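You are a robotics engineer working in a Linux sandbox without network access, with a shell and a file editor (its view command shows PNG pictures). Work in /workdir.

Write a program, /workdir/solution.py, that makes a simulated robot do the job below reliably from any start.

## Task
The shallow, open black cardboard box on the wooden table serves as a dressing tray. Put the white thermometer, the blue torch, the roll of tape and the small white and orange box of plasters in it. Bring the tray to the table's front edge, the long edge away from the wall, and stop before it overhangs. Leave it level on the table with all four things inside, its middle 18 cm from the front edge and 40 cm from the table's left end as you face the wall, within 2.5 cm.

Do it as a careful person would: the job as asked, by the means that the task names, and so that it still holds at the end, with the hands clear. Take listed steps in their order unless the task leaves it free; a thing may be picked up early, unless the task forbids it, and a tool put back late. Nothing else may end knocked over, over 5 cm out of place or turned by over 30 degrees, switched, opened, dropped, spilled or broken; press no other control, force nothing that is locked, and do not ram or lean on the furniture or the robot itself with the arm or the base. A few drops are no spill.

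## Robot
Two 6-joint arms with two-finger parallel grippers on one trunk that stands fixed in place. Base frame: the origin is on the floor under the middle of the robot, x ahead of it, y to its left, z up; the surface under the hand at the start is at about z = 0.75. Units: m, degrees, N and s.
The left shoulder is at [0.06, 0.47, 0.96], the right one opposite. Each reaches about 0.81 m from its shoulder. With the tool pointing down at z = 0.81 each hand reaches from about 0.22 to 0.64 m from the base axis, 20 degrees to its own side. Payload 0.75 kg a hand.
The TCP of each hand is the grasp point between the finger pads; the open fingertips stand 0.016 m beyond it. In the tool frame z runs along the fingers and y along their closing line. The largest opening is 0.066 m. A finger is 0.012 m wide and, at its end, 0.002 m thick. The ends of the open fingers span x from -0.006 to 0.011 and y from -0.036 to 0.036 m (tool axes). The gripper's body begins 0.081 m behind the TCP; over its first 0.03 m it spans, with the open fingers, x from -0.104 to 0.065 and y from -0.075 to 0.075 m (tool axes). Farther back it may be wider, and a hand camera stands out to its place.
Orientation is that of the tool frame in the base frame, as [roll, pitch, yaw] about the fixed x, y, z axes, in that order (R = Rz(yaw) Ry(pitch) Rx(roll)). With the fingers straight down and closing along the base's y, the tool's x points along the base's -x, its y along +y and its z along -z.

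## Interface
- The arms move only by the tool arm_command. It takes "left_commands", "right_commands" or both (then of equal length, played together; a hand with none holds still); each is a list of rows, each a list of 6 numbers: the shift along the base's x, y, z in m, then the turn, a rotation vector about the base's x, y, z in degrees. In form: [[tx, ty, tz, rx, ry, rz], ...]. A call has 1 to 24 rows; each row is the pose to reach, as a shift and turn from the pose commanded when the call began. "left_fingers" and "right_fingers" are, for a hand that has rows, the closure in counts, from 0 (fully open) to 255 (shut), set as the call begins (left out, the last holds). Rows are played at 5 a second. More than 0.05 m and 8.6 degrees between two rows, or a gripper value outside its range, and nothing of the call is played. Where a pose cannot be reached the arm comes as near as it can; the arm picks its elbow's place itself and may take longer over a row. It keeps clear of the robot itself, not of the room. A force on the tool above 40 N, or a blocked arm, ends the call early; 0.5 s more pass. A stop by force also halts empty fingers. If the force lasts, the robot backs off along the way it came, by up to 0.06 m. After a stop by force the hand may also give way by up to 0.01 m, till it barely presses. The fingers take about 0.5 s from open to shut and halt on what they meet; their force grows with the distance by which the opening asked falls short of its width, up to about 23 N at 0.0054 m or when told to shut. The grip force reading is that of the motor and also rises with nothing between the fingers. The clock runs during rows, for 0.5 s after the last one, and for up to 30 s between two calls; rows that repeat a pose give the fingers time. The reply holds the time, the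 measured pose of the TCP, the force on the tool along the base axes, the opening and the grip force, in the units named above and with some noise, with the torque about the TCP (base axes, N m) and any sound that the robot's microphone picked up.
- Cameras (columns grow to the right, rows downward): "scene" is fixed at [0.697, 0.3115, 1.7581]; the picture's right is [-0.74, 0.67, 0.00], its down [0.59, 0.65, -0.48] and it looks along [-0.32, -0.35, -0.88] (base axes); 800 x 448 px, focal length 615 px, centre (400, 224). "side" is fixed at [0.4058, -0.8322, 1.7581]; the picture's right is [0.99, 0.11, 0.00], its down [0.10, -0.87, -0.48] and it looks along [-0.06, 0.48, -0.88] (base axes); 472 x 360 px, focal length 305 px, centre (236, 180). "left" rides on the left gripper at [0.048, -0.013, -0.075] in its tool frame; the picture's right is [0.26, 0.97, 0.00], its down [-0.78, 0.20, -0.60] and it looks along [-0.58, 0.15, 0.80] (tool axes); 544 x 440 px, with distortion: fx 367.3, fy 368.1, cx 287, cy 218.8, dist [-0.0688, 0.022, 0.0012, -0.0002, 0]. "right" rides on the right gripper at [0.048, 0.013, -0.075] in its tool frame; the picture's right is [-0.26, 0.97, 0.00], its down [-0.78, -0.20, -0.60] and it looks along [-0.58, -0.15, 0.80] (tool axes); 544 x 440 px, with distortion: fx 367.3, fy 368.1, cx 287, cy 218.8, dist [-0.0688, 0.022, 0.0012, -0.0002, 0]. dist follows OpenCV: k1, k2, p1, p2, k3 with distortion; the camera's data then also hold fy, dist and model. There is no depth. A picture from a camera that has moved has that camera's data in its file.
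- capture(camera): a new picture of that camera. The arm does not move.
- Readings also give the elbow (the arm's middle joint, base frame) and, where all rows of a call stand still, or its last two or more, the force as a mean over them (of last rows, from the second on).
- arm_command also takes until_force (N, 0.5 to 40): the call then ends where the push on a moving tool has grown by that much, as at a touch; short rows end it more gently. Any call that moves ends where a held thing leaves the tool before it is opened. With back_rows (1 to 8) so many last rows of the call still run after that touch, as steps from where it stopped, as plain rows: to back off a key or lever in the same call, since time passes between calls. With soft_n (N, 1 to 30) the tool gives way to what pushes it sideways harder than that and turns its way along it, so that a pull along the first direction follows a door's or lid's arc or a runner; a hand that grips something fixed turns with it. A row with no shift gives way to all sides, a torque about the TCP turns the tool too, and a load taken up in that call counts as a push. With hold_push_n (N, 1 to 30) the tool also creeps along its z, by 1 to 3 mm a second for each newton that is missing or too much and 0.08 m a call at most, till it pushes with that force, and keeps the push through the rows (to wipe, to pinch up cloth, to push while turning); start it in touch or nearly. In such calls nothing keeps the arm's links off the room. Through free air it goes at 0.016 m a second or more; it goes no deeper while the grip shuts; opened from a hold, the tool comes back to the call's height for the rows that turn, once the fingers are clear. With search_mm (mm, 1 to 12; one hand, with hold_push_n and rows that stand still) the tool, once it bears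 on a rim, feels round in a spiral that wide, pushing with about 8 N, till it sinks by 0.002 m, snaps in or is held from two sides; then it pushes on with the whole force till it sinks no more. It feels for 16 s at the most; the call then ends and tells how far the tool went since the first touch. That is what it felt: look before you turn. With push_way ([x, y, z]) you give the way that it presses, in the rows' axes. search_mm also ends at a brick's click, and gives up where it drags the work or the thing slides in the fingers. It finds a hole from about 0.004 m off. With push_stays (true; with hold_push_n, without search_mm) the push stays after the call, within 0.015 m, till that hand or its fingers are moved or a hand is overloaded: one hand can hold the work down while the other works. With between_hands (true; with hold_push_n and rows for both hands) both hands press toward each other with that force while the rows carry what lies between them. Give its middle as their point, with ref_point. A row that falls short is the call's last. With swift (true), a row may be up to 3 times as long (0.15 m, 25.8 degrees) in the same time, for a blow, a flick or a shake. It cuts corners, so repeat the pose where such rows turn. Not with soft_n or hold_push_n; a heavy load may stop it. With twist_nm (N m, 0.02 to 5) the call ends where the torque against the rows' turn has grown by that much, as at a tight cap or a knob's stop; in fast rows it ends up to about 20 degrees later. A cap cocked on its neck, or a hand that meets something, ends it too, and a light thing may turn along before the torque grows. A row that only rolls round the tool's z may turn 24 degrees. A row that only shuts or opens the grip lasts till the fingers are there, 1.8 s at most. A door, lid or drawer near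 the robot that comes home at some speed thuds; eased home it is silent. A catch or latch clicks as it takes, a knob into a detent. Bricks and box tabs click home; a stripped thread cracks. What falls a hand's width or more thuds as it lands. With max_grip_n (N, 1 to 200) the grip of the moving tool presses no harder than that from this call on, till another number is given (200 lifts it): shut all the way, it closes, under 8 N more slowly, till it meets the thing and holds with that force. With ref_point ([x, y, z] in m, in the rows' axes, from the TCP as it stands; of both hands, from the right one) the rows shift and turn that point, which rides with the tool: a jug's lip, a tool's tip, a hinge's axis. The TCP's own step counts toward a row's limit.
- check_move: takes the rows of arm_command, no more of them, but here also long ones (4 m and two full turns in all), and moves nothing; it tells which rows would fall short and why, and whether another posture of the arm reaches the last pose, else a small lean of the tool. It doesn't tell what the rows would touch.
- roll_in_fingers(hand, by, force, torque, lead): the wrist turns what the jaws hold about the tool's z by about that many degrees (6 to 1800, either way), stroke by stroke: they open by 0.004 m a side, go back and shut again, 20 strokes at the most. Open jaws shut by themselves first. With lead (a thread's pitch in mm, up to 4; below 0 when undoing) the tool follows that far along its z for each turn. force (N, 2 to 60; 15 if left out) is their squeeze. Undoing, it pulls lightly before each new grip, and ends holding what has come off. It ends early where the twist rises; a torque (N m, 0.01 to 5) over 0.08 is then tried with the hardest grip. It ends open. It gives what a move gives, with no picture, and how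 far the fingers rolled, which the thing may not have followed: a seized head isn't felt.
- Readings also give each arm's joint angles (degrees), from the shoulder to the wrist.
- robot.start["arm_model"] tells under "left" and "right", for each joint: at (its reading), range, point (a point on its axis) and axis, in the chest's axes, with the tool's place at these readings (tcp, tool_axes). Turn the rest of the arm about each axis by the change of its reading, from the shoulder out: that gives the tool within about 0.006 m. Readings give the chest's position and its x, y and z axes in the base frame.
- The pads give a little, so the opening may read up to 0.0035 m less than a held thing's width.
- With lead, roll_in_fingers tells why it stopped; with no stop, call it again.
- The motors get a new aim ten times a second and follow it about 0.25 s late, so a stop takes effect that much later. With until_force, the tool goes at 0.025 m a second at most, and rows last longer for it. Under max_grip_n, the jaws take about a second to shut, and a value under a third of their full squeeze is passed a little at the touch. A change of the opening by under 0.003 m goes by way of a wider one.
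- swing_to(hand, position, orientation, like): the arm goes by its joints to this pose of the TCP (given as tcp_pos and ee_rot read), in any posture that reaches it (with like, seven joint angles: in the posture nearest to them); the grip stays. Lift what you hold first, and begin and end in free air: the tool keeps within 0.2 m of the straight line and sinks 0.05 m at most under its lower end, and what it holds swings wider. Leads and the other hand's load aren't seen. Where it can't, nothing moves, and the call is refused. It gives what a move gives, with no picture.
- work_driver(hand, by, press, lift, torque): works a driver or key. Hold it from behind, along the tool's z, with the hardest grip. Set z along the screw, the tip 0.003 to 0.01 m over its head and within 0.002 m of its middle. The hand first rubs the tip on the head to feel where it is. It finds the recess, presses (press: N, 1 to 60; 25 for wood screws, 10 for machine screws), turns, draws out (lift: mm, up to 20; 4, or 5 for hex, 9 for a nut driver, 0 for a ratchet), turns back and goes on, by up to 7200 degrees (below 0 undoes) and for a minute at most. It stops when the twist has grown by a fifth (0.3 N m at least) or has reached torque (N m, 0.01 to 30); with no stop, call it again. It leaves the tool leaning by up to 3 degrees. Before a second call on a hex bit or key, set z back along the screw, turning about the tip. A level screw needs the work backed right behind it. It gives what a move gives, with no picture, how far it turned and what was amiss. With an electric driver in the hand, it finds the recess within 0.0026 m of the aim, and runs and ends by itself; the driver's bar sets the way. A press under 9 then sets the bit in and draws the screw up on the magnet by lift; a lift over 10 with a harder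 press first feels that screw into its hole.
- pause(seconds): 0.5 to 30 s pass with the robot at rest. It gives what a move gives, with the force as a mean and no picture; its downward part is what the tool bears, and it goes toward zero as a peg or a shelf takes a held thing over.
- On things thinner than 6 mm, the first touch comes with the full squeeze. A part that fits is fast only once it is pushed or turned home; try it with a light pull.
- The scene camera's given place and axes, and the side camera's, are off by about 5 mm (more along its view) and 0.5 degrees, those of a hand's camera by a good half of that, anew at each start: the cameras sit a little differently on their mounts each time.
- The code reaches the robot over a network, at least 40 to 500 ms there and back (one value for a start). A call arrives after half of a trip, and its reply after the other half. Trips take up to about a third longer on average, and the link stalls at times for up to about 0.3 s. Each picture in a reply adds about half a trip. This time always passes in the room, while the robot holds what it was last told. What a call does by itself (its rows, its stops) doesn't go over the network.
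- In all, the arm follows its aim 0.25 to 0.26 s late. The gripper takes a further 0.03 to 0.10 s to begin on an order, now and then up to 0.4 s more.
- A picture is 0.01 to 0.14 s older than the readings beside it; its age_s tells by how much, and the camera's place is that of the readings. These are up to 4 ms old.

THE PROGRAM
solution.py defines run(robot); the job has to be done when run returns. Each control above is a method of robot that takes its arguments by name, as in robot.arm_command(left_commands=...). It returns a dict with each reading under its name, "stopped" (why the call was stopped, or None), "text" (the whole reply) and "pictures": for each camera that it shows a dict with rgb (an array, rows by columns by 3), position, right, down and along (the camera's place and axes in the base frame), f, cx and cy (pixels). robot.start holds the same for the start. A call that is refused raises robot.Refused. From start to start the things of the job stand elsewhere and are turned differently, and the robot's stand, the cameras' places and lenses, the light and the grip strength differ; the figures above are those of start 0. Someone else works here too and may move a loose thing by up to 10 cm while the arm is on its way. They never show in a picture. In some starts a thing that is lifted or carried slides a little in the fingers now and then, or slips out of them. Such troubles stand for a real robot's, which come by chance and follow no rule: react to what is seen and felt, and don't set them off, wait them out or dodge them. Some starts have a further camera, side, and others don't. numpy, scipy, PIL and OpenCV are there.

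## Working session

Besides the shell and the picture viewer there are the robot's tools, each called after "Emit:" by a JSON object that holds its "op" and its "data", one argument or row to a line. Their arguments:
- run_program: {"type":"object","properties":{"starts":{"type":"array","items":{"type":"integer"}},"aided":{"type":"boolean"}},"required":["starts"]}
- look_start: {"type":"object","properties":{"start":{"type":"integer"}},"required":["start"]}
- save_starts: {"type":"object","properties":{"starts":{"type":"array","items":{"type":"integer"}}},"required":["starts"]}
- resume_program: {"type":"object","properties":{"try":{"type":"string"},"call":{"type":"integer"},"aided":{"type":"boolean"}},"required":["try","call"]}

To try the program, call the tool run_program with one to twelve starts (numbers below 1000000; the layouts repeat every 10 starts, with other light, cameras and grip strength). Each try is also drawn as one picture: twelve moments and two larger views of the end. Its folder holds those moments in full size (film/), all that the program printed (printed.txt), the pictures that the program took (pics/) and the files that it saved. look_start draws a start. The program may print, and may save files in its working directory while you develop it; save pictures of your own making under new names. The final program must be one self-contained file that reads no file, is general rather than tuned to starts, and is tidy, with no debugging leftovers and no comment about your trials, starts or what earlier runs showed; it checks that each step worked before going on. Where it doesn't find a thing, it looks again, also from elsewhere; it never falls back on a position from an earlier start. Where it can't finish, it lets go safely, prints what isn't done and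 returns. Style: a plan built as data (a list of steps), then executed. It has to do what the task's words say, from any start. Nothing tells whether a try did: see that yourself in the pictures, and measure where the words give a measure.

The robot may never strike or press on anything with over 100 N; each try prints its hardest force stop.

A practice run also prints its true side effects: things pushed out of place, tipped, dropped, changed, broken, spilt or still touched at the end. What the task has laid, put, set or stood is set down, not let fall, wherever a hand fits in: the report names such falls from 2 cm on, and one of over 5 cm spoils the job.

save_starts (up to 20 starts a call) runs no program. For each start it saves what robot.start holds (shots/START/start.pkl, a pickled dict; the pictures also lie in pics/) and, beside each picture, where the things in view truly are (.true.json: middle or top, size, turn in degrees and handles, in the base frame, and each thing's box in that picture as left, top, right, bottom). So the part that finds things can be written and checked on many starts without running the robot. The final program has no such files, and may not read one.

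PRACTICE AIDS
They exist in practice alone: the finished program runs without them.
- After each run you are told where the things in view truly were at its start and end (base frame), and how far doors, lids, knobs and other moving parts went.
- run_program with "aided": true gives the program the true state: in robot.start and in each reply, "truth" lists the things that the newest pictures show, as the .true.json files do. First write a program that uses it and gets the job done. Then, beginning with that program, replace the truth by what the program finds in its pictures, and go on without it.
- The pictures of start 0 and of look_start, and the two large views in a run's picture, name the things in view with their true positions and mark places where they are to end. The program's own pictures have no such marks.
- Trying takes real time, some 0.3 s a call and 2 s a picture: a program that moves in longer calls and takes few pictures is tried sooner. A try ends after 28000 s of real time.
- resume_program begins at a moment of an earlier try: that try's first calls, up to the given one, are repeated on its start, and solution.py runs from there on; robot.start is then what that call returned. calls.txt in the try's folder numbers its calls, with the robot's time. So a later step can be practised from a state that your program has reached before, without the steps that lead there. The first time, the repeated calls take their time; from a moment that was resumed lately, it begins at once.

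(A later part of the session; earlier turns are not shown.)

```bash
cd /workdir; cat src/p1_geometry.py src/p2_shapes.py
```

```text
"""Load the dressing tray with four things, then slide it to its place near the table's front edge.

The hand cameras do all the seeing. Outline models of the table, the tray and the things are fitted
to their pictures, which also corrects the arms' readings. Grips and resting places are chosen by a
search over a model of the gripper, and every step is checked before the next one begins.
"""
import itertools
from dataclasses import dataclass, replace
from typing import Callable

import cv2
import numpy as np
from scipy.spatial import ConvexHull
from scipy.spatial.transform import Rotation

HANDS = ("left", "right")
SIDE = {"left": 1.0, "right": -1.0}
UP = np.array([0.0, 0.0, 1.0])

TABLE_Z = 0.75
TABLE_SIZE = (0.7, 1.2)
TRAY_SIZE = (0.26, 0.15, 0.085)
TRAY_WALL = 0.003
TRAY_FLOOR_Z = TABLE_Z + 0.004
RIM_Z = TABLE_Z + TRAY_SIZE[2]
STAND = ((-0.25, 0.182), (-0.6, 0.6), (0.783, 0.834))
WORK_AREA = ((0.19, 0.72), (-0.6, 0.5))
CLEAR_Z = TABLE_Z + 0.13
OVER_RIM = RIM_Z - TRAY_FLOOR_Z + 0.012

GOAL_FROM_FRONT = 0.18
GOAL_FROM_LEFT = 0.40
GOAL_TOLERANCE = 0.025


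class Trouble(Exception):
    """A step cannot go on as planned."""


# ---------------------------------------------------------------- geometry

def unit(v):
    return v / np.maximum(np.linalg.norm(v, axis=-1, keepdims=True), 1e-9)


def dot(a, b):
    return (a * b).sum(-1)


def wrap(angle, period=2 * np.pi):
    return (angle + period / 2) % period - period / 2


def ramp(value, zero, one):
    return np.clip((value - zero) / (one - zero), 0.0, 1.0)


def vector(x, y, z):
    return np.stack(np.broadcast_arrays(x, y, z), -1).astype(float)


def turn(rotvec):
    return Rotation.from_rotvec(rotvec).as_matrix()


def turn_z(angle):
    return turn(vector(0, 0, angle))


def turn_vector(axes):
    return Rotation.from_matrix(axes).as_rotvec()


@dataclass
class Pose:
    """A position and axes (as columns); both may have a leading axis of candidates."""
    p: np.ndarray
    axes: np.ndarray

    def __matmul__(self, other):
        return Pose(self.p + (self.axes @ other.p[..., None])[..., 0], self.axes @ other.axes)

    def __getitem__(self, index):
        return Pose(self.p[index], self.axes[index])

    def inverse(self):
        back = np.swapaxes(self.axes, -1, -2)
        return Pose(-(back @ self.p[..., None])[..., 0], back)

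    def to_outer(self, points):
        return points @ np.swapaxes(self.axes, -1, -2) + self.p[..., None, :]

    def to_inner(self, points):
        return (points - self.p[..., None, :]) @ self.axes

    def shifted(self, by):
        return Pose(self.p + by, self.axes)

    def nudged(self, error, pivot):
        """The pose after a small shift and turn (six numbers) about a pivot."""
        spin = turn(error[3:])
        return Pose(pivot + spin @ (self.p - pivot) + error[:3], spin @ self.axes)


FINGERS_DOWN = np.diag([-1.0, 1.0, -1.0])


def tool_pose(p, heading, lean=(0.0, 0.0)):
    """The hand camera faces along heading; the fingers lean from straight down by the level vector lean."""
    lean = np.asarray(lean, float)
    return Pose(np.asarray(p, float), turn(vector(lean[..., 1], -lean[..., 0], 0)) @ turn_z(heading) @ FINGERS_DOWN)


def heading_and_lean(pose):
    fingers = pose.axes[..., 2]
    lean = unit(fingers[..., :2]) * np.arccos(np.clip(-fingers[..., 2:], -1, 1))
    upright = turn(vector(-lean[..., 1], lean[..., 0], 0)) @ pose.axes
    return np.arctan2(-upright[..., 1, 0], -upright[..., 0, 0]), lean


def toward(angle):
    return vector(np.cos(angle), np.sin(angle), 0)


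def corner_distance(a, b):
    """Signed distance from a square corner, given the signed distances from its two faces."""
    return np.sqrt(np.maximum(a, 0) ** 2 + np.maximum(b, 0) ** 2) + np.minimum(np.maximum(a, b), 0)


class ArmModel:
    """An arm's reach, and the error of its readings: joint offsets, a shift and the camera's seat.

    A long reach is avoided, since with a nearly straight elbow the joints' friction reads as a large force."""
    REACH = (0.2, 0.594)
    EASY_REACH = 0.55
    WRIST_BEND = np.radians([20, 121])
    WRIST_ROLL = np.radians(160)
    SPREAD = np.r_[np.radians([1.2, 0.6, 0.6, 3, 2.5, 2.5]), [0.004] * 3, [0.002] * 3, np.radians([0.3] * 3)]

    def __init__(self, hand, start):
        self.hand, model = hand, start["arm_model"][hand]
        shoulder, elbow, wrist = np.array(model["point"])[[1, 3, 5]]
        self.shoulder = shoulder + start["chest position"]
        self.upper, self.fore, self.palm = np.linalg.norm([elbow - shoulder, wrist - elbow, model["tcp"] - wrist], axis=1)
        self.offsets = np.zeros(len(self.SPREAD))
        self.usual = self.jacobian(tool_pose([0.35, 0.15 * SIDE[hand], 0.9], 0.0))[:3]

    def links(self, pose):
        """Elbow, wrist, the axis of the elbow, and the axis of the wrist's hinge."""
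        wrist = pose.p - self.palm * pose.axes[..., 2]
        line = wrist - self.shoulder
        span = np.linalg.norm(line, axis=-1, keepdims=True)
        across = unit(np.cross(UP, line))
        cos = np.clip((self.upper ** 2 + span ** 2 - self.fore ** 2) / (2 * self.upper * span), -1, 1)
        elbow = self.shoulder + self.upper * (cos * line + np.sqrt(1 - cos ** 2) * np.cross(line, across)) / span
        return elbow, wrist, across, unit(np.cross(wrist - elbow, pose.axes[..., 2]))

    def stretch(self, pose):
        """The line from the shoulder to the wrist that a true pose calls for."""
        return self.links(pose)[1] - self.shoulder - self.offsets[6:9] + self.usual @ self.offsets[:6]

    def span(self, pose):
        return np.linalg.norm(self.stretch(pose), axis=-1)

    def strain(self, pose):
        """A cost that grows with the reach, and by one for every 3 mm beyond the arm's range."""
        (elbow, wrist, _, hinge), span = self.links(pose), self.span(pose)
        bend = np.arccos(np.clip(dot(unit(wrist - elbow), pose.axes[..., 2]), -1, 1))
        roll = np.maximum(np.arccos(np.clip(dot(hinge, pose.axes[..., 1]), -1, 1)),
                          np.abs(wrap(heading_and_lean(pose)[0] - self.bearing(pose.p))))
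        beyond = (np.abs(span - np.clip(span, *self.REACH)) + 0.1 * np.abs(bend - np.clip(bend, *self.WRIST_BEND))
                  + 0.1 * np.maximum(roll - self.WRIST_ROLL, 0))
        return beyond / 0.003 + 1.2 * np.exp(np.minimum(span - self.REACH[1], 0) / 0.016)

    def above(self, pose, z):
        """The pose lifted to a height, and drawn in so that the arm stretches no farther than to clear the rim."""
        rise = z - pose.p[2]
        reach = np.clip(self.span(pose.shifted(min(rise, OVER_RIM) * UP)), self.EASY_REACH, self.REACH[1])
        line = self.stretch(pose.shifted(rise * UP))
        excess = np.hypot(*line[:2]) - np.sqrt(max(reach ** 2 - line[2] ** 2, 0))
        return pose.shifted(rise * UP - max(excess, 0) * unit(line * [1, 1, 0]))

    def bearing(self, p):
        return np.arctan2(p[..., 1] - self.shoulder[1], p[..., 0] - self.shoulder[0])

    def jacobian(self, pose):
        elbow, wrist, across, hinge = self.links(pose)
        axes = np.array([UP, across, across, unit(wrist - elbow), hinge, pose.axes[:, 2]])
        points = np.array([self.shoulder, self.shoulder, elbow, wrist, wrist, wrist])
        return np.vstack([np.cross(axes, pose.p - points).T, axes.T])

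    def error_matrix(self, pose):
        """From the offsets to the hand camera's error, as a shift and a turn about the TCP."""
        matrix = np.zeros((6, len(self.SPREAD)))
        matrix[:, :6] = self.jacobian(pose)
        matrix[:3, :6] -= self.usual
        matrix[:3, 6:9] = np.eye(3)
        matrix[:3, 9:12] = matrix[3:, 12:] = pose.axes
        return matrix

    def tool_error(self, pose):
        return self.error_matrix(pose)[:, :9] @ self.offsets[:9]

    def true_pose(self, reading):
        return reading.nudged(self.tool_error(reading), reading.p)

    def reading_for(self, pose):
        reading = pose
        for _ in range(3):
            reading = pose.nudged(-self.tool_error(reading), pose.p)
        return reading


def read_pose(reply, hand):
    return Pose(np.array(reply[hand + "_tcp_pos"], float),
                Rotation.from_euler("xyz", reply[hand + "_ee_rot"], degrees=True).as_matrix())


# ---------------------------------------------------------------- shapes

def slab(xs, widths, zs):
    return np.array([(x, side * w / 2, z) for x, w in zip(xs, widths) for side in (-1, 1) for z in zs])


def block(length, width, height):
    return slab((-length / 2, length / 2), (width, width), (0, height))


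def rod(xs, radii):
    """A round piece that lies along x."""
    around = np.arange(16) * np.pi / 8
    return np.vstack([vector(x, r * np.cos(around), r + r * np.sin(around)) for x, r in zip(xs, radii)])


class Shape:
    """One way in which a thing can rest: convex parts with colours, the origin under its middle.

    Each probe is a colour, points of the thing, and the share of them that should show that colour.
    A carton is known by its bright top and its print, since its sides lie in the shade."""

    def __init__(self, parts, spacing, period=np.pi, carton=None):
        self.period, self.round = period, period < 1
        self.corners = np.vstack([corners for _, corners, _ in parts])
        self.low, self.high = self.corners.min(0), self.corners.max(0)
        self.hulls = [ConvexHull(corners) for _, corners, _ in parts]
        self.edge, self.tangent, left, right = self.sample_edges(spacing)
        self.dark_edge = np.any([(self.depth(hull, self.edge) > -0.001) & (colour == "dark")
                                 for (colour, _, _), hull in zip(parts, self.hulls)], 0)
        self.faces = np.array([left, right])
        self.bright_edge = (self.faces[..., 2].max(0) > 0.99) & bool(carton)
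        self.outward = np.where(self.bright_edge[:, None], (left + right) * [1, 1, 0], left + right)
        rng = np.random.default_rng(0)
        inner = {}
        for (colour, _, share), hull in zip(parts, self.hulls):
            points = rng.uniform(hull.min_bound, hull.max_bound, (600, 3))
            inner.setdefault((colour, share), []).extend(points[self.depth(hull, points) > 0.0005])
        self.probes = [(colour, rng.permutation(points)[:40], share) for (colour, share), points in inner.items() if share]
        if carton:
            top = self.probes[0][1] * [1, 1, 0] + self.high * UP
            self.probes += [("white", top, 0.7), ("pink", top, 0.12)][:1 + (carton == "print up")]
        sideways = unit(self.outward * [1, 1, 0])
        outer = rng.permutation((self.edge + spacing * sideways)[sideways.any(1)])[:60]
        self.probes.append(("ground", outer, np.interp(self.high[2], (0.01, 0.03, 0.1), (0.9, 0.6, 0.5))))

    @staticmethod
    def depth(hull, points):
        return -(points @ hull.equations[:, :3].T + hull.equations[:, 3]).max(-1)

    def sample_edges(self, spacing):
        rows = []
        for hull in self.hulls:
            others = [other for other in self.hulls if other is not hull]
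            for face, corner in itertools.product(range(len(hull.simplices)), range(3)):
                beside = hull.neighbors[face, corner]
                normals = hull.equations[[face, beside], :3]
                if beside < face or normals[0] @ normals[1] > 0.9999:
                    continue
                a, b = hull.points[np.delete(hull.simplices[face], corner)]
                count = max(1, round(np.linalg.norm(b - a) / spacing))
                ends = normals[np.abs(normals[:, 0]) > 0.99]
                for share in (np.arange(count) + 0.5) / count:
                    point = a + share * (b - a)
                    if not any((self.depth(other, point + 0.002 * ends) > -0.0015).any() for other in others):
                        rows.append([point, unit(b - a), *normals])
        return np.array(rows).transpose(1, 0, 2)


SHAPES = {
    "table": {"level": Shape([("ground", block(*TABLE_SIZE, 0.02) - [0, 0, 0.02], 0.5)], 0.015)},
    "tray": {"level": Shape([("dark", block(*TRAY_SIZE), 0.8)], 0.009)},
    "thermometer": {"lying": Shape([
        ("white", slab((-0.0645, 0.004), (0.018, 0.02), (0.001, 0.009)), 0.8),
        ("white", slab((0.004, 0.028), (0.02, 0.009), (0.001, 0.009)), 0.8),
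        ("blue", slab((0.028, 0.0645), (0.006, 0.003), (0.003, 0.007)), 0.3)], 0.004, 2 * np.pi)},
    "torch": {"lying": Shape([
        ("blue", rod((0.036, 0.065), (0.018, 0.018)) + [0, 0, 0.0005], 0.7),
        ("blue", rod((0.02, 0.036), (0.015, 0.018)) + [0, 0, 0.0012], 0.7),
        ("blue", rod((-0.018, 0.02), (0.015, 0.015)) + [0, 0, 0.002], 0.7),
        ("dark", rod((-0.056, -0.018), (0.015, 0.015)) + [0, 0, 0.0007], 0.5),
        ("blue", rod((-0.065, -0.056), (0.015, 0.015)), 0.7)], 0.006, 2 * np.pi)},
    "tape": {
        "lying": Shape([("pink", (rod((0, 0.024), (0.018, 0.018)) - [0, 0, 0.018])[:, [1, 2, 0]], 0.4)], 0.004, 0.1),
        "on edge": Shape([("pink", rod((-0.012, 0.012), (0.018, 0.018)), 0.6)], 0.004)},
    "plasters": {
        "standing": Shape([("solid", block(0.070, 0.024, 0.104), 0.85)], 0.006, carton="print up"),
        "on edge": Shape([("solid", block(0.104, 0.024, 0.070), 0.85)], 0.006, carton="plain"),
        "lying": Shape([("solid", block(0.104, 0.070, 0.024), 0.85)], 0.006, carton="plain")},
}


@dataclass(eq=False)
class Item:
    """Where a thing rests, and how."""
    name: str
    rest: str
    place: np.ndarray
    floor: float = TABLE_Z

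    @property
    def shape(self):
        return SHAPES[self.name][self.rest]

    @property
    def pose(self):
        return Pose(vector(*self.place[:2], self.floor), turn_z(self.place[2]))

    @property
    def middle(self):
        return vector(*self.place[:2], self.floor + self.shape.high[2] / 2)

    @property
    def in_tray(self):
        return self.floor > TABLE_Z


def finger_points():
    """One finger in the tool frame, with its pad at y = 0."""
    depths, *profile = np.array([(-0.016, -0.005, 0.010, 0.003), (0.032, -0.021, 0.021, 0.030),
                                 (0.054, -0.029, 0.033, 0.032), (0.081, -0.022, 0.025, 0.032)]).T
    steps = np.r_[np.linspace(-0.016, 0.032, 6), 0.043, 0.054, 0.067, 0.081]
    back, front, thickness = (np.interp(steps, depths, values) for values in profile)
    return np.vstack([vector(x, y, -steps) for x in (back, front) for y in (0, thickness)])


def palm_points(hand):
    """The underside of the fingers' rail and of the cameras, in the tool frame."""
    rail = itertools.product(np.linspace(-0.025, 0.033, 4), np.linspace(-0.075, 0.075, 13), [-0.081])
    ends = itertools.product((-0.025, 0.004, 0.033), (-0.075, 0.075), (-0.096, -0.112))
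    small = [(x, -SIDE[hand] * y, z) for x, z in ((0.048, -0.075), (0.063, -0.085)) for y in (0.002, 0.024)]
    large = [(x, y, z) for x, z in ((-0.06, -0.118), (-0.082, -0.107), (-0.104, -0.096), (-0.122, -0.122))
             for y in (-0.024, 0, 0.024)]
    return np.array([*rail, *ends, *small, *large])


FINGER = finger_points()
PALM = {hand: palm_points(hand) for hand in HANDS}
FINGERTIPS = np.array([0.0025, 0.0, 0.016])
WIDEST = 0.066


def fingers_at(opening):
    finger = FINGER + vector(0, np.asarray(opening)[..., None] / 2, 0)
    return finger, finger * [1, -1, 1]


def gripper_at(hand, opening):
    palm = np.broadcast_to(PALM[hand], (*np.shape(opening), *PALM[hand].shape))
    return np.concatenate([*fingers_at(opening), palm], -2)
```

```bash
cd /workdir; cat src/p3_vision.py src/p4_arms.py
```

```text
# ---------------------------------------------------------------- seeing

def sample(image, pixels):
    flat = pixels.reshape(-1, 2).astype(np.float32)
    table = np.resize(flat, (len(flat) // 1024 + 1, 1024, 2))
    values = cv2.remap(image, table, None, cv2.INTER_LINEAR, borderValue=0)
    return values.reshape(-1, *image.shape[2:])[:len(flat)].reshape(*pixels.shape[:-1], *image.shape[2:])


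def grown(image, pixels):
    return cv2.dilate(image, cv2.getStructuringElement(cv2.MORPH_ELLIPSE, (2 * pixels + 1,) * 2))


def step_up(lines):
    return (lines[:, 5:-1] + lines[:, 6:] - lines[:, 1:-5] - lines[:, :-6]) / 2


class View:
    """A hand camera's picture without distortion, sorted into colours, with the camera's pose."""
    SPREAD = np.r_[[0.0012] * 3, np.radians([0.25] * 3)]

    def __init__(self, picture, reading, model, hiding, wood=None):
        """hiding holds the corners, in the tool frame, of each finger and of anything held."""
        self.model, self.pivot = model, reading.p
        self.error_matrix = model.error_matrix(reading)
        self.own_error = np.zeros(6)
        axes = np.stack([picture["right"], picture["down"], picture["along"]], 1)
        self.camera = self.told = Pose(np.array(picture["position"], float), turn(turn_vector(axes)))
        self.focal = np.array([picture["f"], picture.get("fy", picture["f"])])
        self.centre = np.array([picture["cx"], picture["cy"]]) - 0.5
        lens = np.vstack([np.c_[np.diag(self.focal), self.centre], UP])
        distortion = np.array(picture.get("dist", np.zeros(5)), float)
        hidden = np.zeros(picture["rgb"].shape[:2], np.uint8)
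        for corners in hiding:
            cv2.fillConvexPoly(hidden, cv2.convexHull(self.project(reading.to_outer(corners)).astype(np.int32)), 1)
        in_frame = cv2.undistort(np.ones(hidden.shape), lens, distortion) > 0.99
        self.clear = (in_frame & (grown(hidden, 12) == 0)).astype(np.float32)
        self.rgb = cv2.GaussianBlur(cv2.undistort(picture["rgb"], lens, distortion).astype(np.float32), (0, 0), 0.7) + 4
        self.sort_colours(wood)
        self.update()

    def sort_colours(self, known_wood):
        """Colours are judged as ratios to the wood's, which cancels the light and its tint."""
        red, green, blue = np.log(self.rgb).transpose(2, 0, 1)
        tones = np.stack([(red + green) / 2 - blue, red - green, green])
        woody = (tones[0] > 0.25) & (np.abs(tones[1]) < 0.35) & (green > np.log(25)) & (self.clear > 0)
        enough = woody.sum() > 6000 or known_wood is None
        self.wood = np.median(tones[:, woody], 1) if enough and woody.any() else known_wood
        if self.wood is None:
            raise Trouble("the table is not in the picture")
        yellow, warm, light = tones - self.wood[:, None, None].astype(np.float32)
        wood = ramp(yellow, -0.42, -0.22) * ramp(warm, 0.18, 0.08) * ramp(light, -1.35, -1.0)
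        cool = ramp(warm + yellow / 2, -0.55, -0.75) * ramp(light, -1.3, -1.0)
        pink = ramp(warm, 0.06, 0.16) * ramp(yellow, 0.1, -0.1) * ramp(light, -1.5, -1.2)
        plain = (1 - wood) * (1 - cool) * (1 - pink)
        bright = ramp(light, -0.7, -0.35)
        self.colour = {"wood": wood, "blue": grown(cool * ramp(yellow, -0.3, -0.5), 1), "pink": grown(pink, 2),
                       "white": plain * bright, "dark": plain * (1 - bright)}

    def update(self):
        self.camera = self.told.nudged(self.error_matrix @ self.model.offsets + self.own_error, self.pivot)

    def project(self, points):
        local = (points - self.camera.p) @ self.camera.axes
        return np.clip(local[..., :2] / np.maximum(local[..., 2:], 1e-3) * self.focal + self.centre, -1e4, 1e4)

    def sees(self, points, tray=None):
        """1 where points lie in the picture's free part and not behind the robot's stand or a tray's wall."""
        seen = sample(self.clear, self.project(points)) > 0.99
        sight = self.camera.p - points
        for z in STAND[2]:
            crossing = points + sight * ((z - points[..., 2]) / sight[..., 2])[..., None]
            seen &= (crossing[..., 0] > STAND[0][1]) | (np.abs(crossing[..., 1]) > STAND[1][1]) | (points[..., 2] > z)
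        if tray is not None:
            share = np.maximum((RIM_Z - points[..., 2]) / sight[..., 2], 0)
            crossing = tray.pose.to_inner(points + sight * share[..., None])
            seen &= (np.abs(crossing[..., :2]) < np.array(TRAY_SIZE[:2]) / 2 - 0.005).all(-1)
        return seen

    def closeness(self, item):
        return float(np.clip(0.3 / np.linalg.norm(item.middle - self.camera.p), 0.8, 2.5))

    def ground(self, tray):
        return self.colour["wood" if tray is None else "dark"]

    def evidence(self, colour, points, tray=None):
        """How well points show a colour, and how far they can be judged at all.

        On the table anything dark may be hiding a thing; within the tray dark is the ground."""
        pixels = self.project(points)
        weight = self.sees(points, tray).astype(np.float32)
        if tray is None and colour != "dark":
            weight *= 1 - 0.8 * sample(self.colour["dark"], pixels)
        shown = sample(self.colour.get(colour, self.ground(tray)), pixels)
        return np.minimum(1 - shown if colour == "solid" else shown, weight), weight

    def outline(self, item, reach, tray=None):
        """Edge points of the item's outline found within reach pixels of where they are expected.

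        Gives the model's points, their pixels, the outline's normals, and the number that could be seen."""
        shape, pose = item.shape, item.pose
        sight = shape.edge - pose.to_inner(self.camera.p[None])
        on_outline = np.flatnonzero((dot(shape.faces, sight).prod(0) < 0) | shape.bright_edge)
        points = pose.to_outer(shape.edge[on_outline])
        seen = self.sees(points, tray)
        if tray is not None:
            seen &= ~shape.dark_edge[on_outline]
        if item.name == "table":
            seen &= self.sees(points - [0.0012 * reach, 0, 0]) | (points[:, 0] > item.place[0])
        chosen, points = on_outline[seen], points[seen]
        if not len(chosen):
            return shape.edge[:0], np.zeros((0, 2)), np.zeros((0, 2)), 0.0
        pixels = self.project(points)
        along = self.project(points + 1e-3 * shape.tangent[chosen] @ pose.axes.T) - pixels
        outward = self.project(points + 1e-3 * shape.outward[chosen] @ pose.axes.T) - pixels
        normals = unit(along[:, ::-1] * [1, -1])
        normals *= np.sign(dot(normals, outward))[:, None]
        steps = np.arange(-reach - 3, reach + 4)
        lines = pixels[:, None] + steps[:, None] * normals[:, None]
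        ground, rgb = sample(self.ground(tray), lines), sample(self.rgb, lines)
        clear = sample(self.clear, lines) > 0.99
        rise = step_up(1 - ground if item.name == "table" else ground)
        darkening = -step_up(np.log(rgb[..., 0] + 1)) / 0.3 * shape.bright_edge[chosen, None]
        rise = np.maximum(rise, darkening) * clear[:, 6:] * clear[:, :-6]
        slope = np.linalg.norm(rgb[:, 4:-2] - rgb[:, 2:-4], axis=2)
        merit = (rise > 0.5) * slope * np.exp(-0.5 * (steps[3:-3] / reach) ** 2)
        best = merit.argmax(1)
        rows = np.flatnonzero((merit.max(1) > 0) & (best > 0) & (best < 2 * reach))
        before, at, after = (slope[rows, best[rows] + k] for k in (-1, 0, 1))
        offset = best[rows] - reach + np.clip((before - after) / 2 / np.minimum(before - 2 * at + after, -1e-6), -0.5, 0.5)
        open_to_view = np.maximum(ground[:, -1] * clear[:, -1], np.where(shape.bright_edge[chosen], 1, 0.25))
        open_to_view[rows] = 1
        return shape.edge[chosen[rows]], pixels[rows] + offset[:, None] * normals[rows], normals[rows], open_to_view.sum()

    def linearise(self, item, local, pixels, normals):
        """Residuals of found edge points, and their slopes by the item's place and the camera's error."""
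        points = item.pose.to_outer(local)
        seen = (points - self.camera.p) @ self.camera.axes
        scaled = normals * self.focal / seen[:, 2:]
        slope = np.c_[scaled, -dot(scaled, seen[:, :2] / seen[:, 2:])] @ self.camera.axes.T
        by_place = np.c_[slope[:, :2], np.cross(points - item.pose.p, slope)[:, 2]]
        by_camera = -np.c_[slope, np.cross(points - self.pivot, slope)]
        return dot(self.project(points) - pixels, normals), by_place, by_camera


def edge_weights(residuals, reach):
    scale = max(1.0, reach / 4)
    return 1 / (1 + (residuals / scale) ** 2) / (1.5 * scale) ** 2


def fit(item, views, tray=None, reaches=(14, 10, 6, 4, 3)):
    """The item moved so that its outline meets the edges in the views."""
    item = replace(item, place=item.place.copy())
    views = [view for view in views if view.sees(item.pose.to_outer(item.shape.corners), tray).any()]
    for reach in reaches:
        found = [(view, view.outline(item, round(reach * view.closeness(item)), tray)[:3]) for view in views]
        for _ in range(2):
            normal, pull = np.diag(np.array([0.02, 0.02, 0.2]) ** -2), np.zeros(3)
            for view, edges in found:
                residuals, slopes, _ = view.linearise(item, *edges)
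                weighted = slopes.T * edge_weights(residuals, reach * view.closeness(item))
                normal, pull = normal + weighted @ slopes, pull + weighted @ residuals
            item.place -= np.linalg.solve(normal, pull)
    return item


def calibrate(views, items, reaches):
    """Adjusts the arms' offsets, the views' own errors and the items' places together."""
    models = list(dict.fromkeys(view.model for view in views))
    blocks = ([(model.offsets, model.SPREAD, 1) for model in models] + [(view.own_error, view.SPREAD, 1) for view in views]
              + [(item.place, np.array([0.03, 0.03, 0.2]), 0) for item in items])
    ends = np.cumsum([len(values) for values, _, _ in blocks])
    columns = {id(values): np.arange(end - len(values), end) for (values, _, _), end in zip(blocks, ends)}
    prior = np.concatenate([spread for _, spread, _ in blocks]) ** -2.0
    for reach in reaches:
        found = [(view, item, view.outline(item, reach)[:3]) for view in views for item in items]
        for _ in range(3):
            normal = np.diag(prior)
            pull = prior * np.concatenate([values * tied for values, _, tied in blocks])
            for view, item, edges in found:
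                residuals, by_place, by_camera = view.linearise(item, *edges)
                slopes = np.c_[by_camera @ view.error_matrix, by_camera, by_place]
                index = np.concatenate([columns[id(v)] for v in (view.model.offsets, view.own_error, item.place)])
                weighted = slopes.T * edge_weights(residuals, reach)
                normal[np.ix_(index, index)] += weighted @ slopes
                pull[index] += weighted @ residuals
            step = np.linalg.solve(normal, pull)
            for values, _, _ in blocks:
                values -= step[columns[id(values)]]
            for view in views:
                view.update()


def outline_match(item, views, tray=None):
    """The share of the item's visible outline that meets an edge, and the number of points that do."""
    met = expected = 0.0
    for view in views:
        slack = 1.5 + 1.5 * view.closeness(item)
        *edges, count = view.outline(item, round(slack) + 2, tray)
        met += (np.abs(view.linearise(item, *edges)[0]) < slack).sum()
        expected += count
    return met / (expected + 7), met


def likeness(item, views, tray=None):
    """From 0 to 1: how well the views bear out that the item is there."""
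    merit = outline_match(item, views, tray)[0]
    for colour, points, share in item.shape.probes:
        shown, weight = np.sum([view.evidence(colour, item.pose.to_outer(points), tray) for view in views], (0, 2))
        merit *= min(1.0, shown / (weight + 0.2 * len(points)) / (0.7 * share))
    return merit


def rough_table(views):
    """The place at which the table's rectangle covers the most wood."""
    cell, best = 0.01, (-np.inf, None)
    size = tuple(np.round(np.array(TABLE_SIZE) / cell).astype(int))
    grid = vector(np.arange(-0.1, 1.3, cell)[:, None], np.arange(-1.4, 1.4, cell), TABLE_Z)
    for yaw in np.radians(np.arange(-12, 13, 2)):
        points = grid @ turn_z(yaw).T
        wood, weight = np.sum([view.evidence("wood", points) for view in views], 0)
        score = cv2.blur((wood - 0.1 * weight) / (weight + 0.3), size[::-1], borderType=cv2.BORDER_CONSTANT)
        index = np.unravel_index(score.argmax(), score.shape)
        best = max(best, (score[index], (*points[index][:2], yaw)))
    return Item("table", "level", np.array(best[1]))


def scan(views, name, rest, area, tray=None):
    """The few places in an area at which the thing's colours and the ground round it fit best."""
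    shape, floor = SHAPES[name][rest], TABLE_Z if tray is None else TRAY_FLOOR_Z
    cell = 0.006 if name == "tray" else 0.003
    yaws = np.arange(0, shape.period - 0.01, np.pi / 24)
    pad = int(np.linalg.norm(shape.corners[:, :2], axis=1).max() / cell) + 4
    xs, ys = (np.arange(low - pad * cell, high + (pad + 1) * cell, cell) for low, high in area)
    size = len(xs) - 2 * pad, len(ys) - 2 * pad
    levels = shape.high[2] * np.array([0.5] if shape.high[2] < 0.04 else [0.05, 0.35, 0.65, 1.0])
    scores = np.ones((len(yaws), *size), np.float32)
    for colour, points, share in shape.probes:
        share = max(share, 0.6) if colour == shape.probes[0][0] else share
        nearest = np.abs(points[:, 2:] - levels).argmin(1)
        layers = {}
        for level in np.unique(nearest):
            sums = np.sum([view.evidence(colour, vector(xs[:, None], ys, floor + levels[level]), tray) for view in views], 0)
            layers[level] = sums / (sums[1] + 0.5)
        for score, yaw in zip(scores, yaws):
            sums = np.zeros((2, *size), np.float32)
            for level, (i, j, _) in zip(nearest, pad + np.round(points @ turn_z(yaw).T / cell).astype(int)):
                sums += layers[level][:, i:i + size[0], j:j + size[1]]
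            ratio = sums[0] / (sums[1] + 0.05 * len(points)) / share
            score *= np.minimum(ratio ** 2, 0.9 + 0.1 * ratio) if share > 0.5 else np.minimum(0.1 + ratio, 1)
    if tray is not None:
        room = np.array(TRAY_SIZE) / 2 - np.abs(tray.pose.to_inner(vector(xs[pad:-pad, None], ys[pad:-pad], 0)))
        needed = np.abs(shape.corners @ turn_z(tray.place[2] - yaws)).max(1)
        scores *= (needed[:, None, None] < room + 0.01)[..., :2].all(-1)
    items = []
    for _ in range(5):
        k, i, j = np.unravel_index(scores.argmax(), scores.shape)
        items.append(Item(name, rest, np.array([xs[pad + i], ys[pad + j], yaws[k]]), floor))
        near = np.hypot(xs[pad:-pad, None] - xs[pad + i], ys[pad:-pad] - ys[pad + j]) < 0.02
        scores[(np.abs(wrap(yaws - yaws[k], shape.period)) < 0.6)[:, None, None] & near] = -1
    return items


def plausibility(item, tray):
    """Less than one for an unusual way of resting, and nil for a thing that would reach through the tray's wall."""
    if tray is not None:
        beyond = (np.abs(tray.pose.to_inner(item.pose.to_outer(item.shape.edge))[:, :2]) - np.array(TRAY_SIZE[:2]) / 2).max(1)
        if beyond.max() > 0.006 if item.in_tray else beyond.min() < -0.01:
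            return 0.0
    return 1.0 if item.rest == next(iter(SHAPES[item.name])) else 0.8


def search(views, name, area, tray=None, inside=False):
    """The best match for a thing in an area, beside the tray or inside it, with its likeness."""
    holder = tray if inside else None
    items = [fit(guess, views, holder) for rest in SHAPES[name] for guess in scan(views, name, rest, area, holder)]
    merits = [likeness(item, views, holder) * plausibility(item, tray) for item in items]
    return items[int(np.argmax(merits))], max(merits)


def set_offsets(views, offsets):
    for view in views:
        view.model.offsets[:], view.own_error[:] = offsets[view.model.hand], 0
        view.update()


def find_table_and_tray(views, rng):
    """Fits the table, the tray and the arms' offsets, from new first guesses till the edges agree."""
    fits = []
    for trial in range(10):
        if trial % 2 == 0:
            set_offsets(views, {hand: rng.normal(0, ArmModel.SPREAD * trial / 10) for hand in HANDS})
        table = rough_table(views)
        calibrate(views, [table], (50, 30, 20, 12, 8))
        tray = search(views, "tray", WORK_AREA)[0]
        calibrate(views, [table, tray], (20, 12, 8, 5, 3))
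        merit = min(outline_match(table, views)[0], likeness(tray, views))
        fits.append((merit, table, tray, {view.model.hand: view.model.offsets.copy() for view in views}))
        if merit > 0.84:
            break
    merit, table, tray, offsets = max(fits, key=lambda found: found[0])
    if merit < 0.7:
        raise Trouble("the table and the tray do not show clearly")
    set_offsets(views, offsets)
    calibrate(views, [table, tray], (8, 5, 3))
    return table, tray


# ---------------------------------------------------------------- moving

class Arms:
    """Brings the hands to true poses, works the fingers and takes pictures."""
    ROWS = 20
    STIFFNESS = 4000.0

    def __init__(self, robot):
        self.robot, self.reply = robot, robot.start
        self.models = {hand: ArmModel(hand, robot.start) for hand in HANDS}
        self.wood = dict.fromkeys(HANDS)
        self.squeezing = dict.fromkeys(HANDS, False)
        self.stops_in_a_row = 0
        self.at_rest = True

    def reading(self, hand):
        return read_pose(self.reply, hand)

    def pose(self, hand):
        return self.models[hand].true_pose(self.reading(hand))

    def opening(self, hand):
        return self.reply[hand + "_gripper_width"]

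    def command(self, rows, **options):
        """Plays each hand's rows; False if the friction of a stretched arm cut them short."""
        stretched = any(self.models[hand].span(self.pose(hand).shifted(np.array(shift[:3]))) > ArmModel.EASY_REACH
                        for hand in rows for shift in (rows[hand][0], rows[hand][-1]))
        self.reply = self.robot.arm_command(**{hand + "_commands": rows[hand] for hand in rows}, **options)
        self.at_rest, stopped = False, self.reply["stopped"]
        self.stops_in_a_row = self.stops_in_a_row + 1 if stopped else 0
        if stopped and not (stretched and "force on the tool" in stopped and self.stops_in_a_row < 4):
            raise Trouble(f"a move was stopped ({stopped})")
        return not stopped

    def route(self, hand, goal):
        """Position, heading and lean now and at the goal, such that the wrist's roll does not pass its stop."""
        model, ends = self.models[hand], []
        for pose in (self.reading(hand), model.reading_for(goal)):
            heading, lean = heading_and_lean(pose)
            bearing = model.bearing(pose.p)
            ends.append(np.r_[pose.p, bearing + wrap(heading - bearing), lean])
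        return np.array(ends)

    def move(self, goals, pace=0.03):
        """Straight moves of one or both hands, at pace metres a row.

        Shifts are counted from the measured pose, so each call also takes up what the arm trails behind."""
        for _ in range(12):
            routes = {hand: self.route(hand, goal) for hand, goal in goals.items()}
            count = max(max(np.linalg.norm(way[:3]) / pace, (abs(way[3]) + np.linalg.norm(way[4:])) / min(0.13, 5 * pace))
                        for way in (end - start for start, end in routes.values()))
            rows = {}
            for hand, ends in routes.items():
                states = np.linspace(*ends, int(count) + 2)[1:self.ROWS + 1]
                poses, now = tool_pose(states[:, :3], states[:, 3], states[:, 4:]), self.reading(hand)
                rows[hand] = np.c_[poses.p - now.p, np.degrees(turn_vector(poses.axes @ now.axes.T))].tolist()
            if not self.command(rows):
                pace /= 2
            elif count < self.ROWS:
                return
        raise Trouble("a hand does not get where it is sent")

    def miss(self, hand, goal):
        """How far the hand is from a pose, with a turn counted over the fingers' length."""
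        pose = self.pose(hand)
        return np.linalg.norm(pose.p - goal.p) + 0.05 * np.linalg.norm(turn_vector(pose.axes @ goal.axes.T))

    def settle(self, hand, goal, pace=0.03, within=0.0025):
        for _ in range(5):
            self.move({hand: goal}, pace)
            if self.miss(hand, goal) < within:
                break

    def lower(self, hand, goal):
        """Goes down to a pose in ever smaller steps, no farther than a touch; gives the height still left."""
        pushes = []
        for height in (0.095, 0.085, 0.075, 0.065, 0.055, 0.045, 0.035, 0.026, 0.019, 0.013, 0.008, 0.004, 0.002, 0.0):
            if height > self.pose(hand).p[2] - goal.p[2] - 0.001:
                continue
            self.move({hand: goal.shifted(height * UP)}, 0.006)
            push, left = self.reply[hand + "_wrist_force"][2], self.pose(hand).p[2] - goal.p[2]
            excess = push - max(*pushes, 4.0) if pushes else push - 12.0
            if excess > (6.0 if height else 2.0) and left > height + 0.0005:
                self.command({hand: [[0, 0, (push - 2.0) / self.STIFFNESS, 0, 0, 0]]})
                return left
            pushes.append(push)
        return self.pose(hand).p[2] - goal.p[2]

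    def rise(self, hand, z=CLEAR_Z + 0.025, pace=0.015):
        """Straight up to a height of the TCP, if the hand is lower."""
        goal = self.models[hand].above(self.pose(hand), z)
        for _ in range(3):
            if self.pose(hand).p[2] < z - 0.008:
                self.move({hand: goal}, pace)

    def set_fingers(self, hand, opening, force=20):
        """Opens the fingers so far, or with an opening of nil shuts them on a thing with that force."""
        counts = round(255 * (1 - np.clip(opening / WIDEST, 0, 1)))
        self.squeezing[hand] = not opening
        while not self.command({hand: [[0.0] * 6] * (3 if opening else 8)}, max_grip_n=force, **{hand + "_fingers": counts}):
            pass

    def wait(self, seconds):
        self.reply, self.at_rest = self.robot.pause(seconds=seconds), True

    def view(self, hand):
        if not self.at_rest:
            self.wait(0.8)
        picture = self.robot.capture(camera=hand)["pictures"][hand]
        view = View(picture, self.reading(hand), self.models[hand], fingers_at(self.opening(hand)), self.wood[hand])
        self.wood[hand] = view.wood
        return view
```

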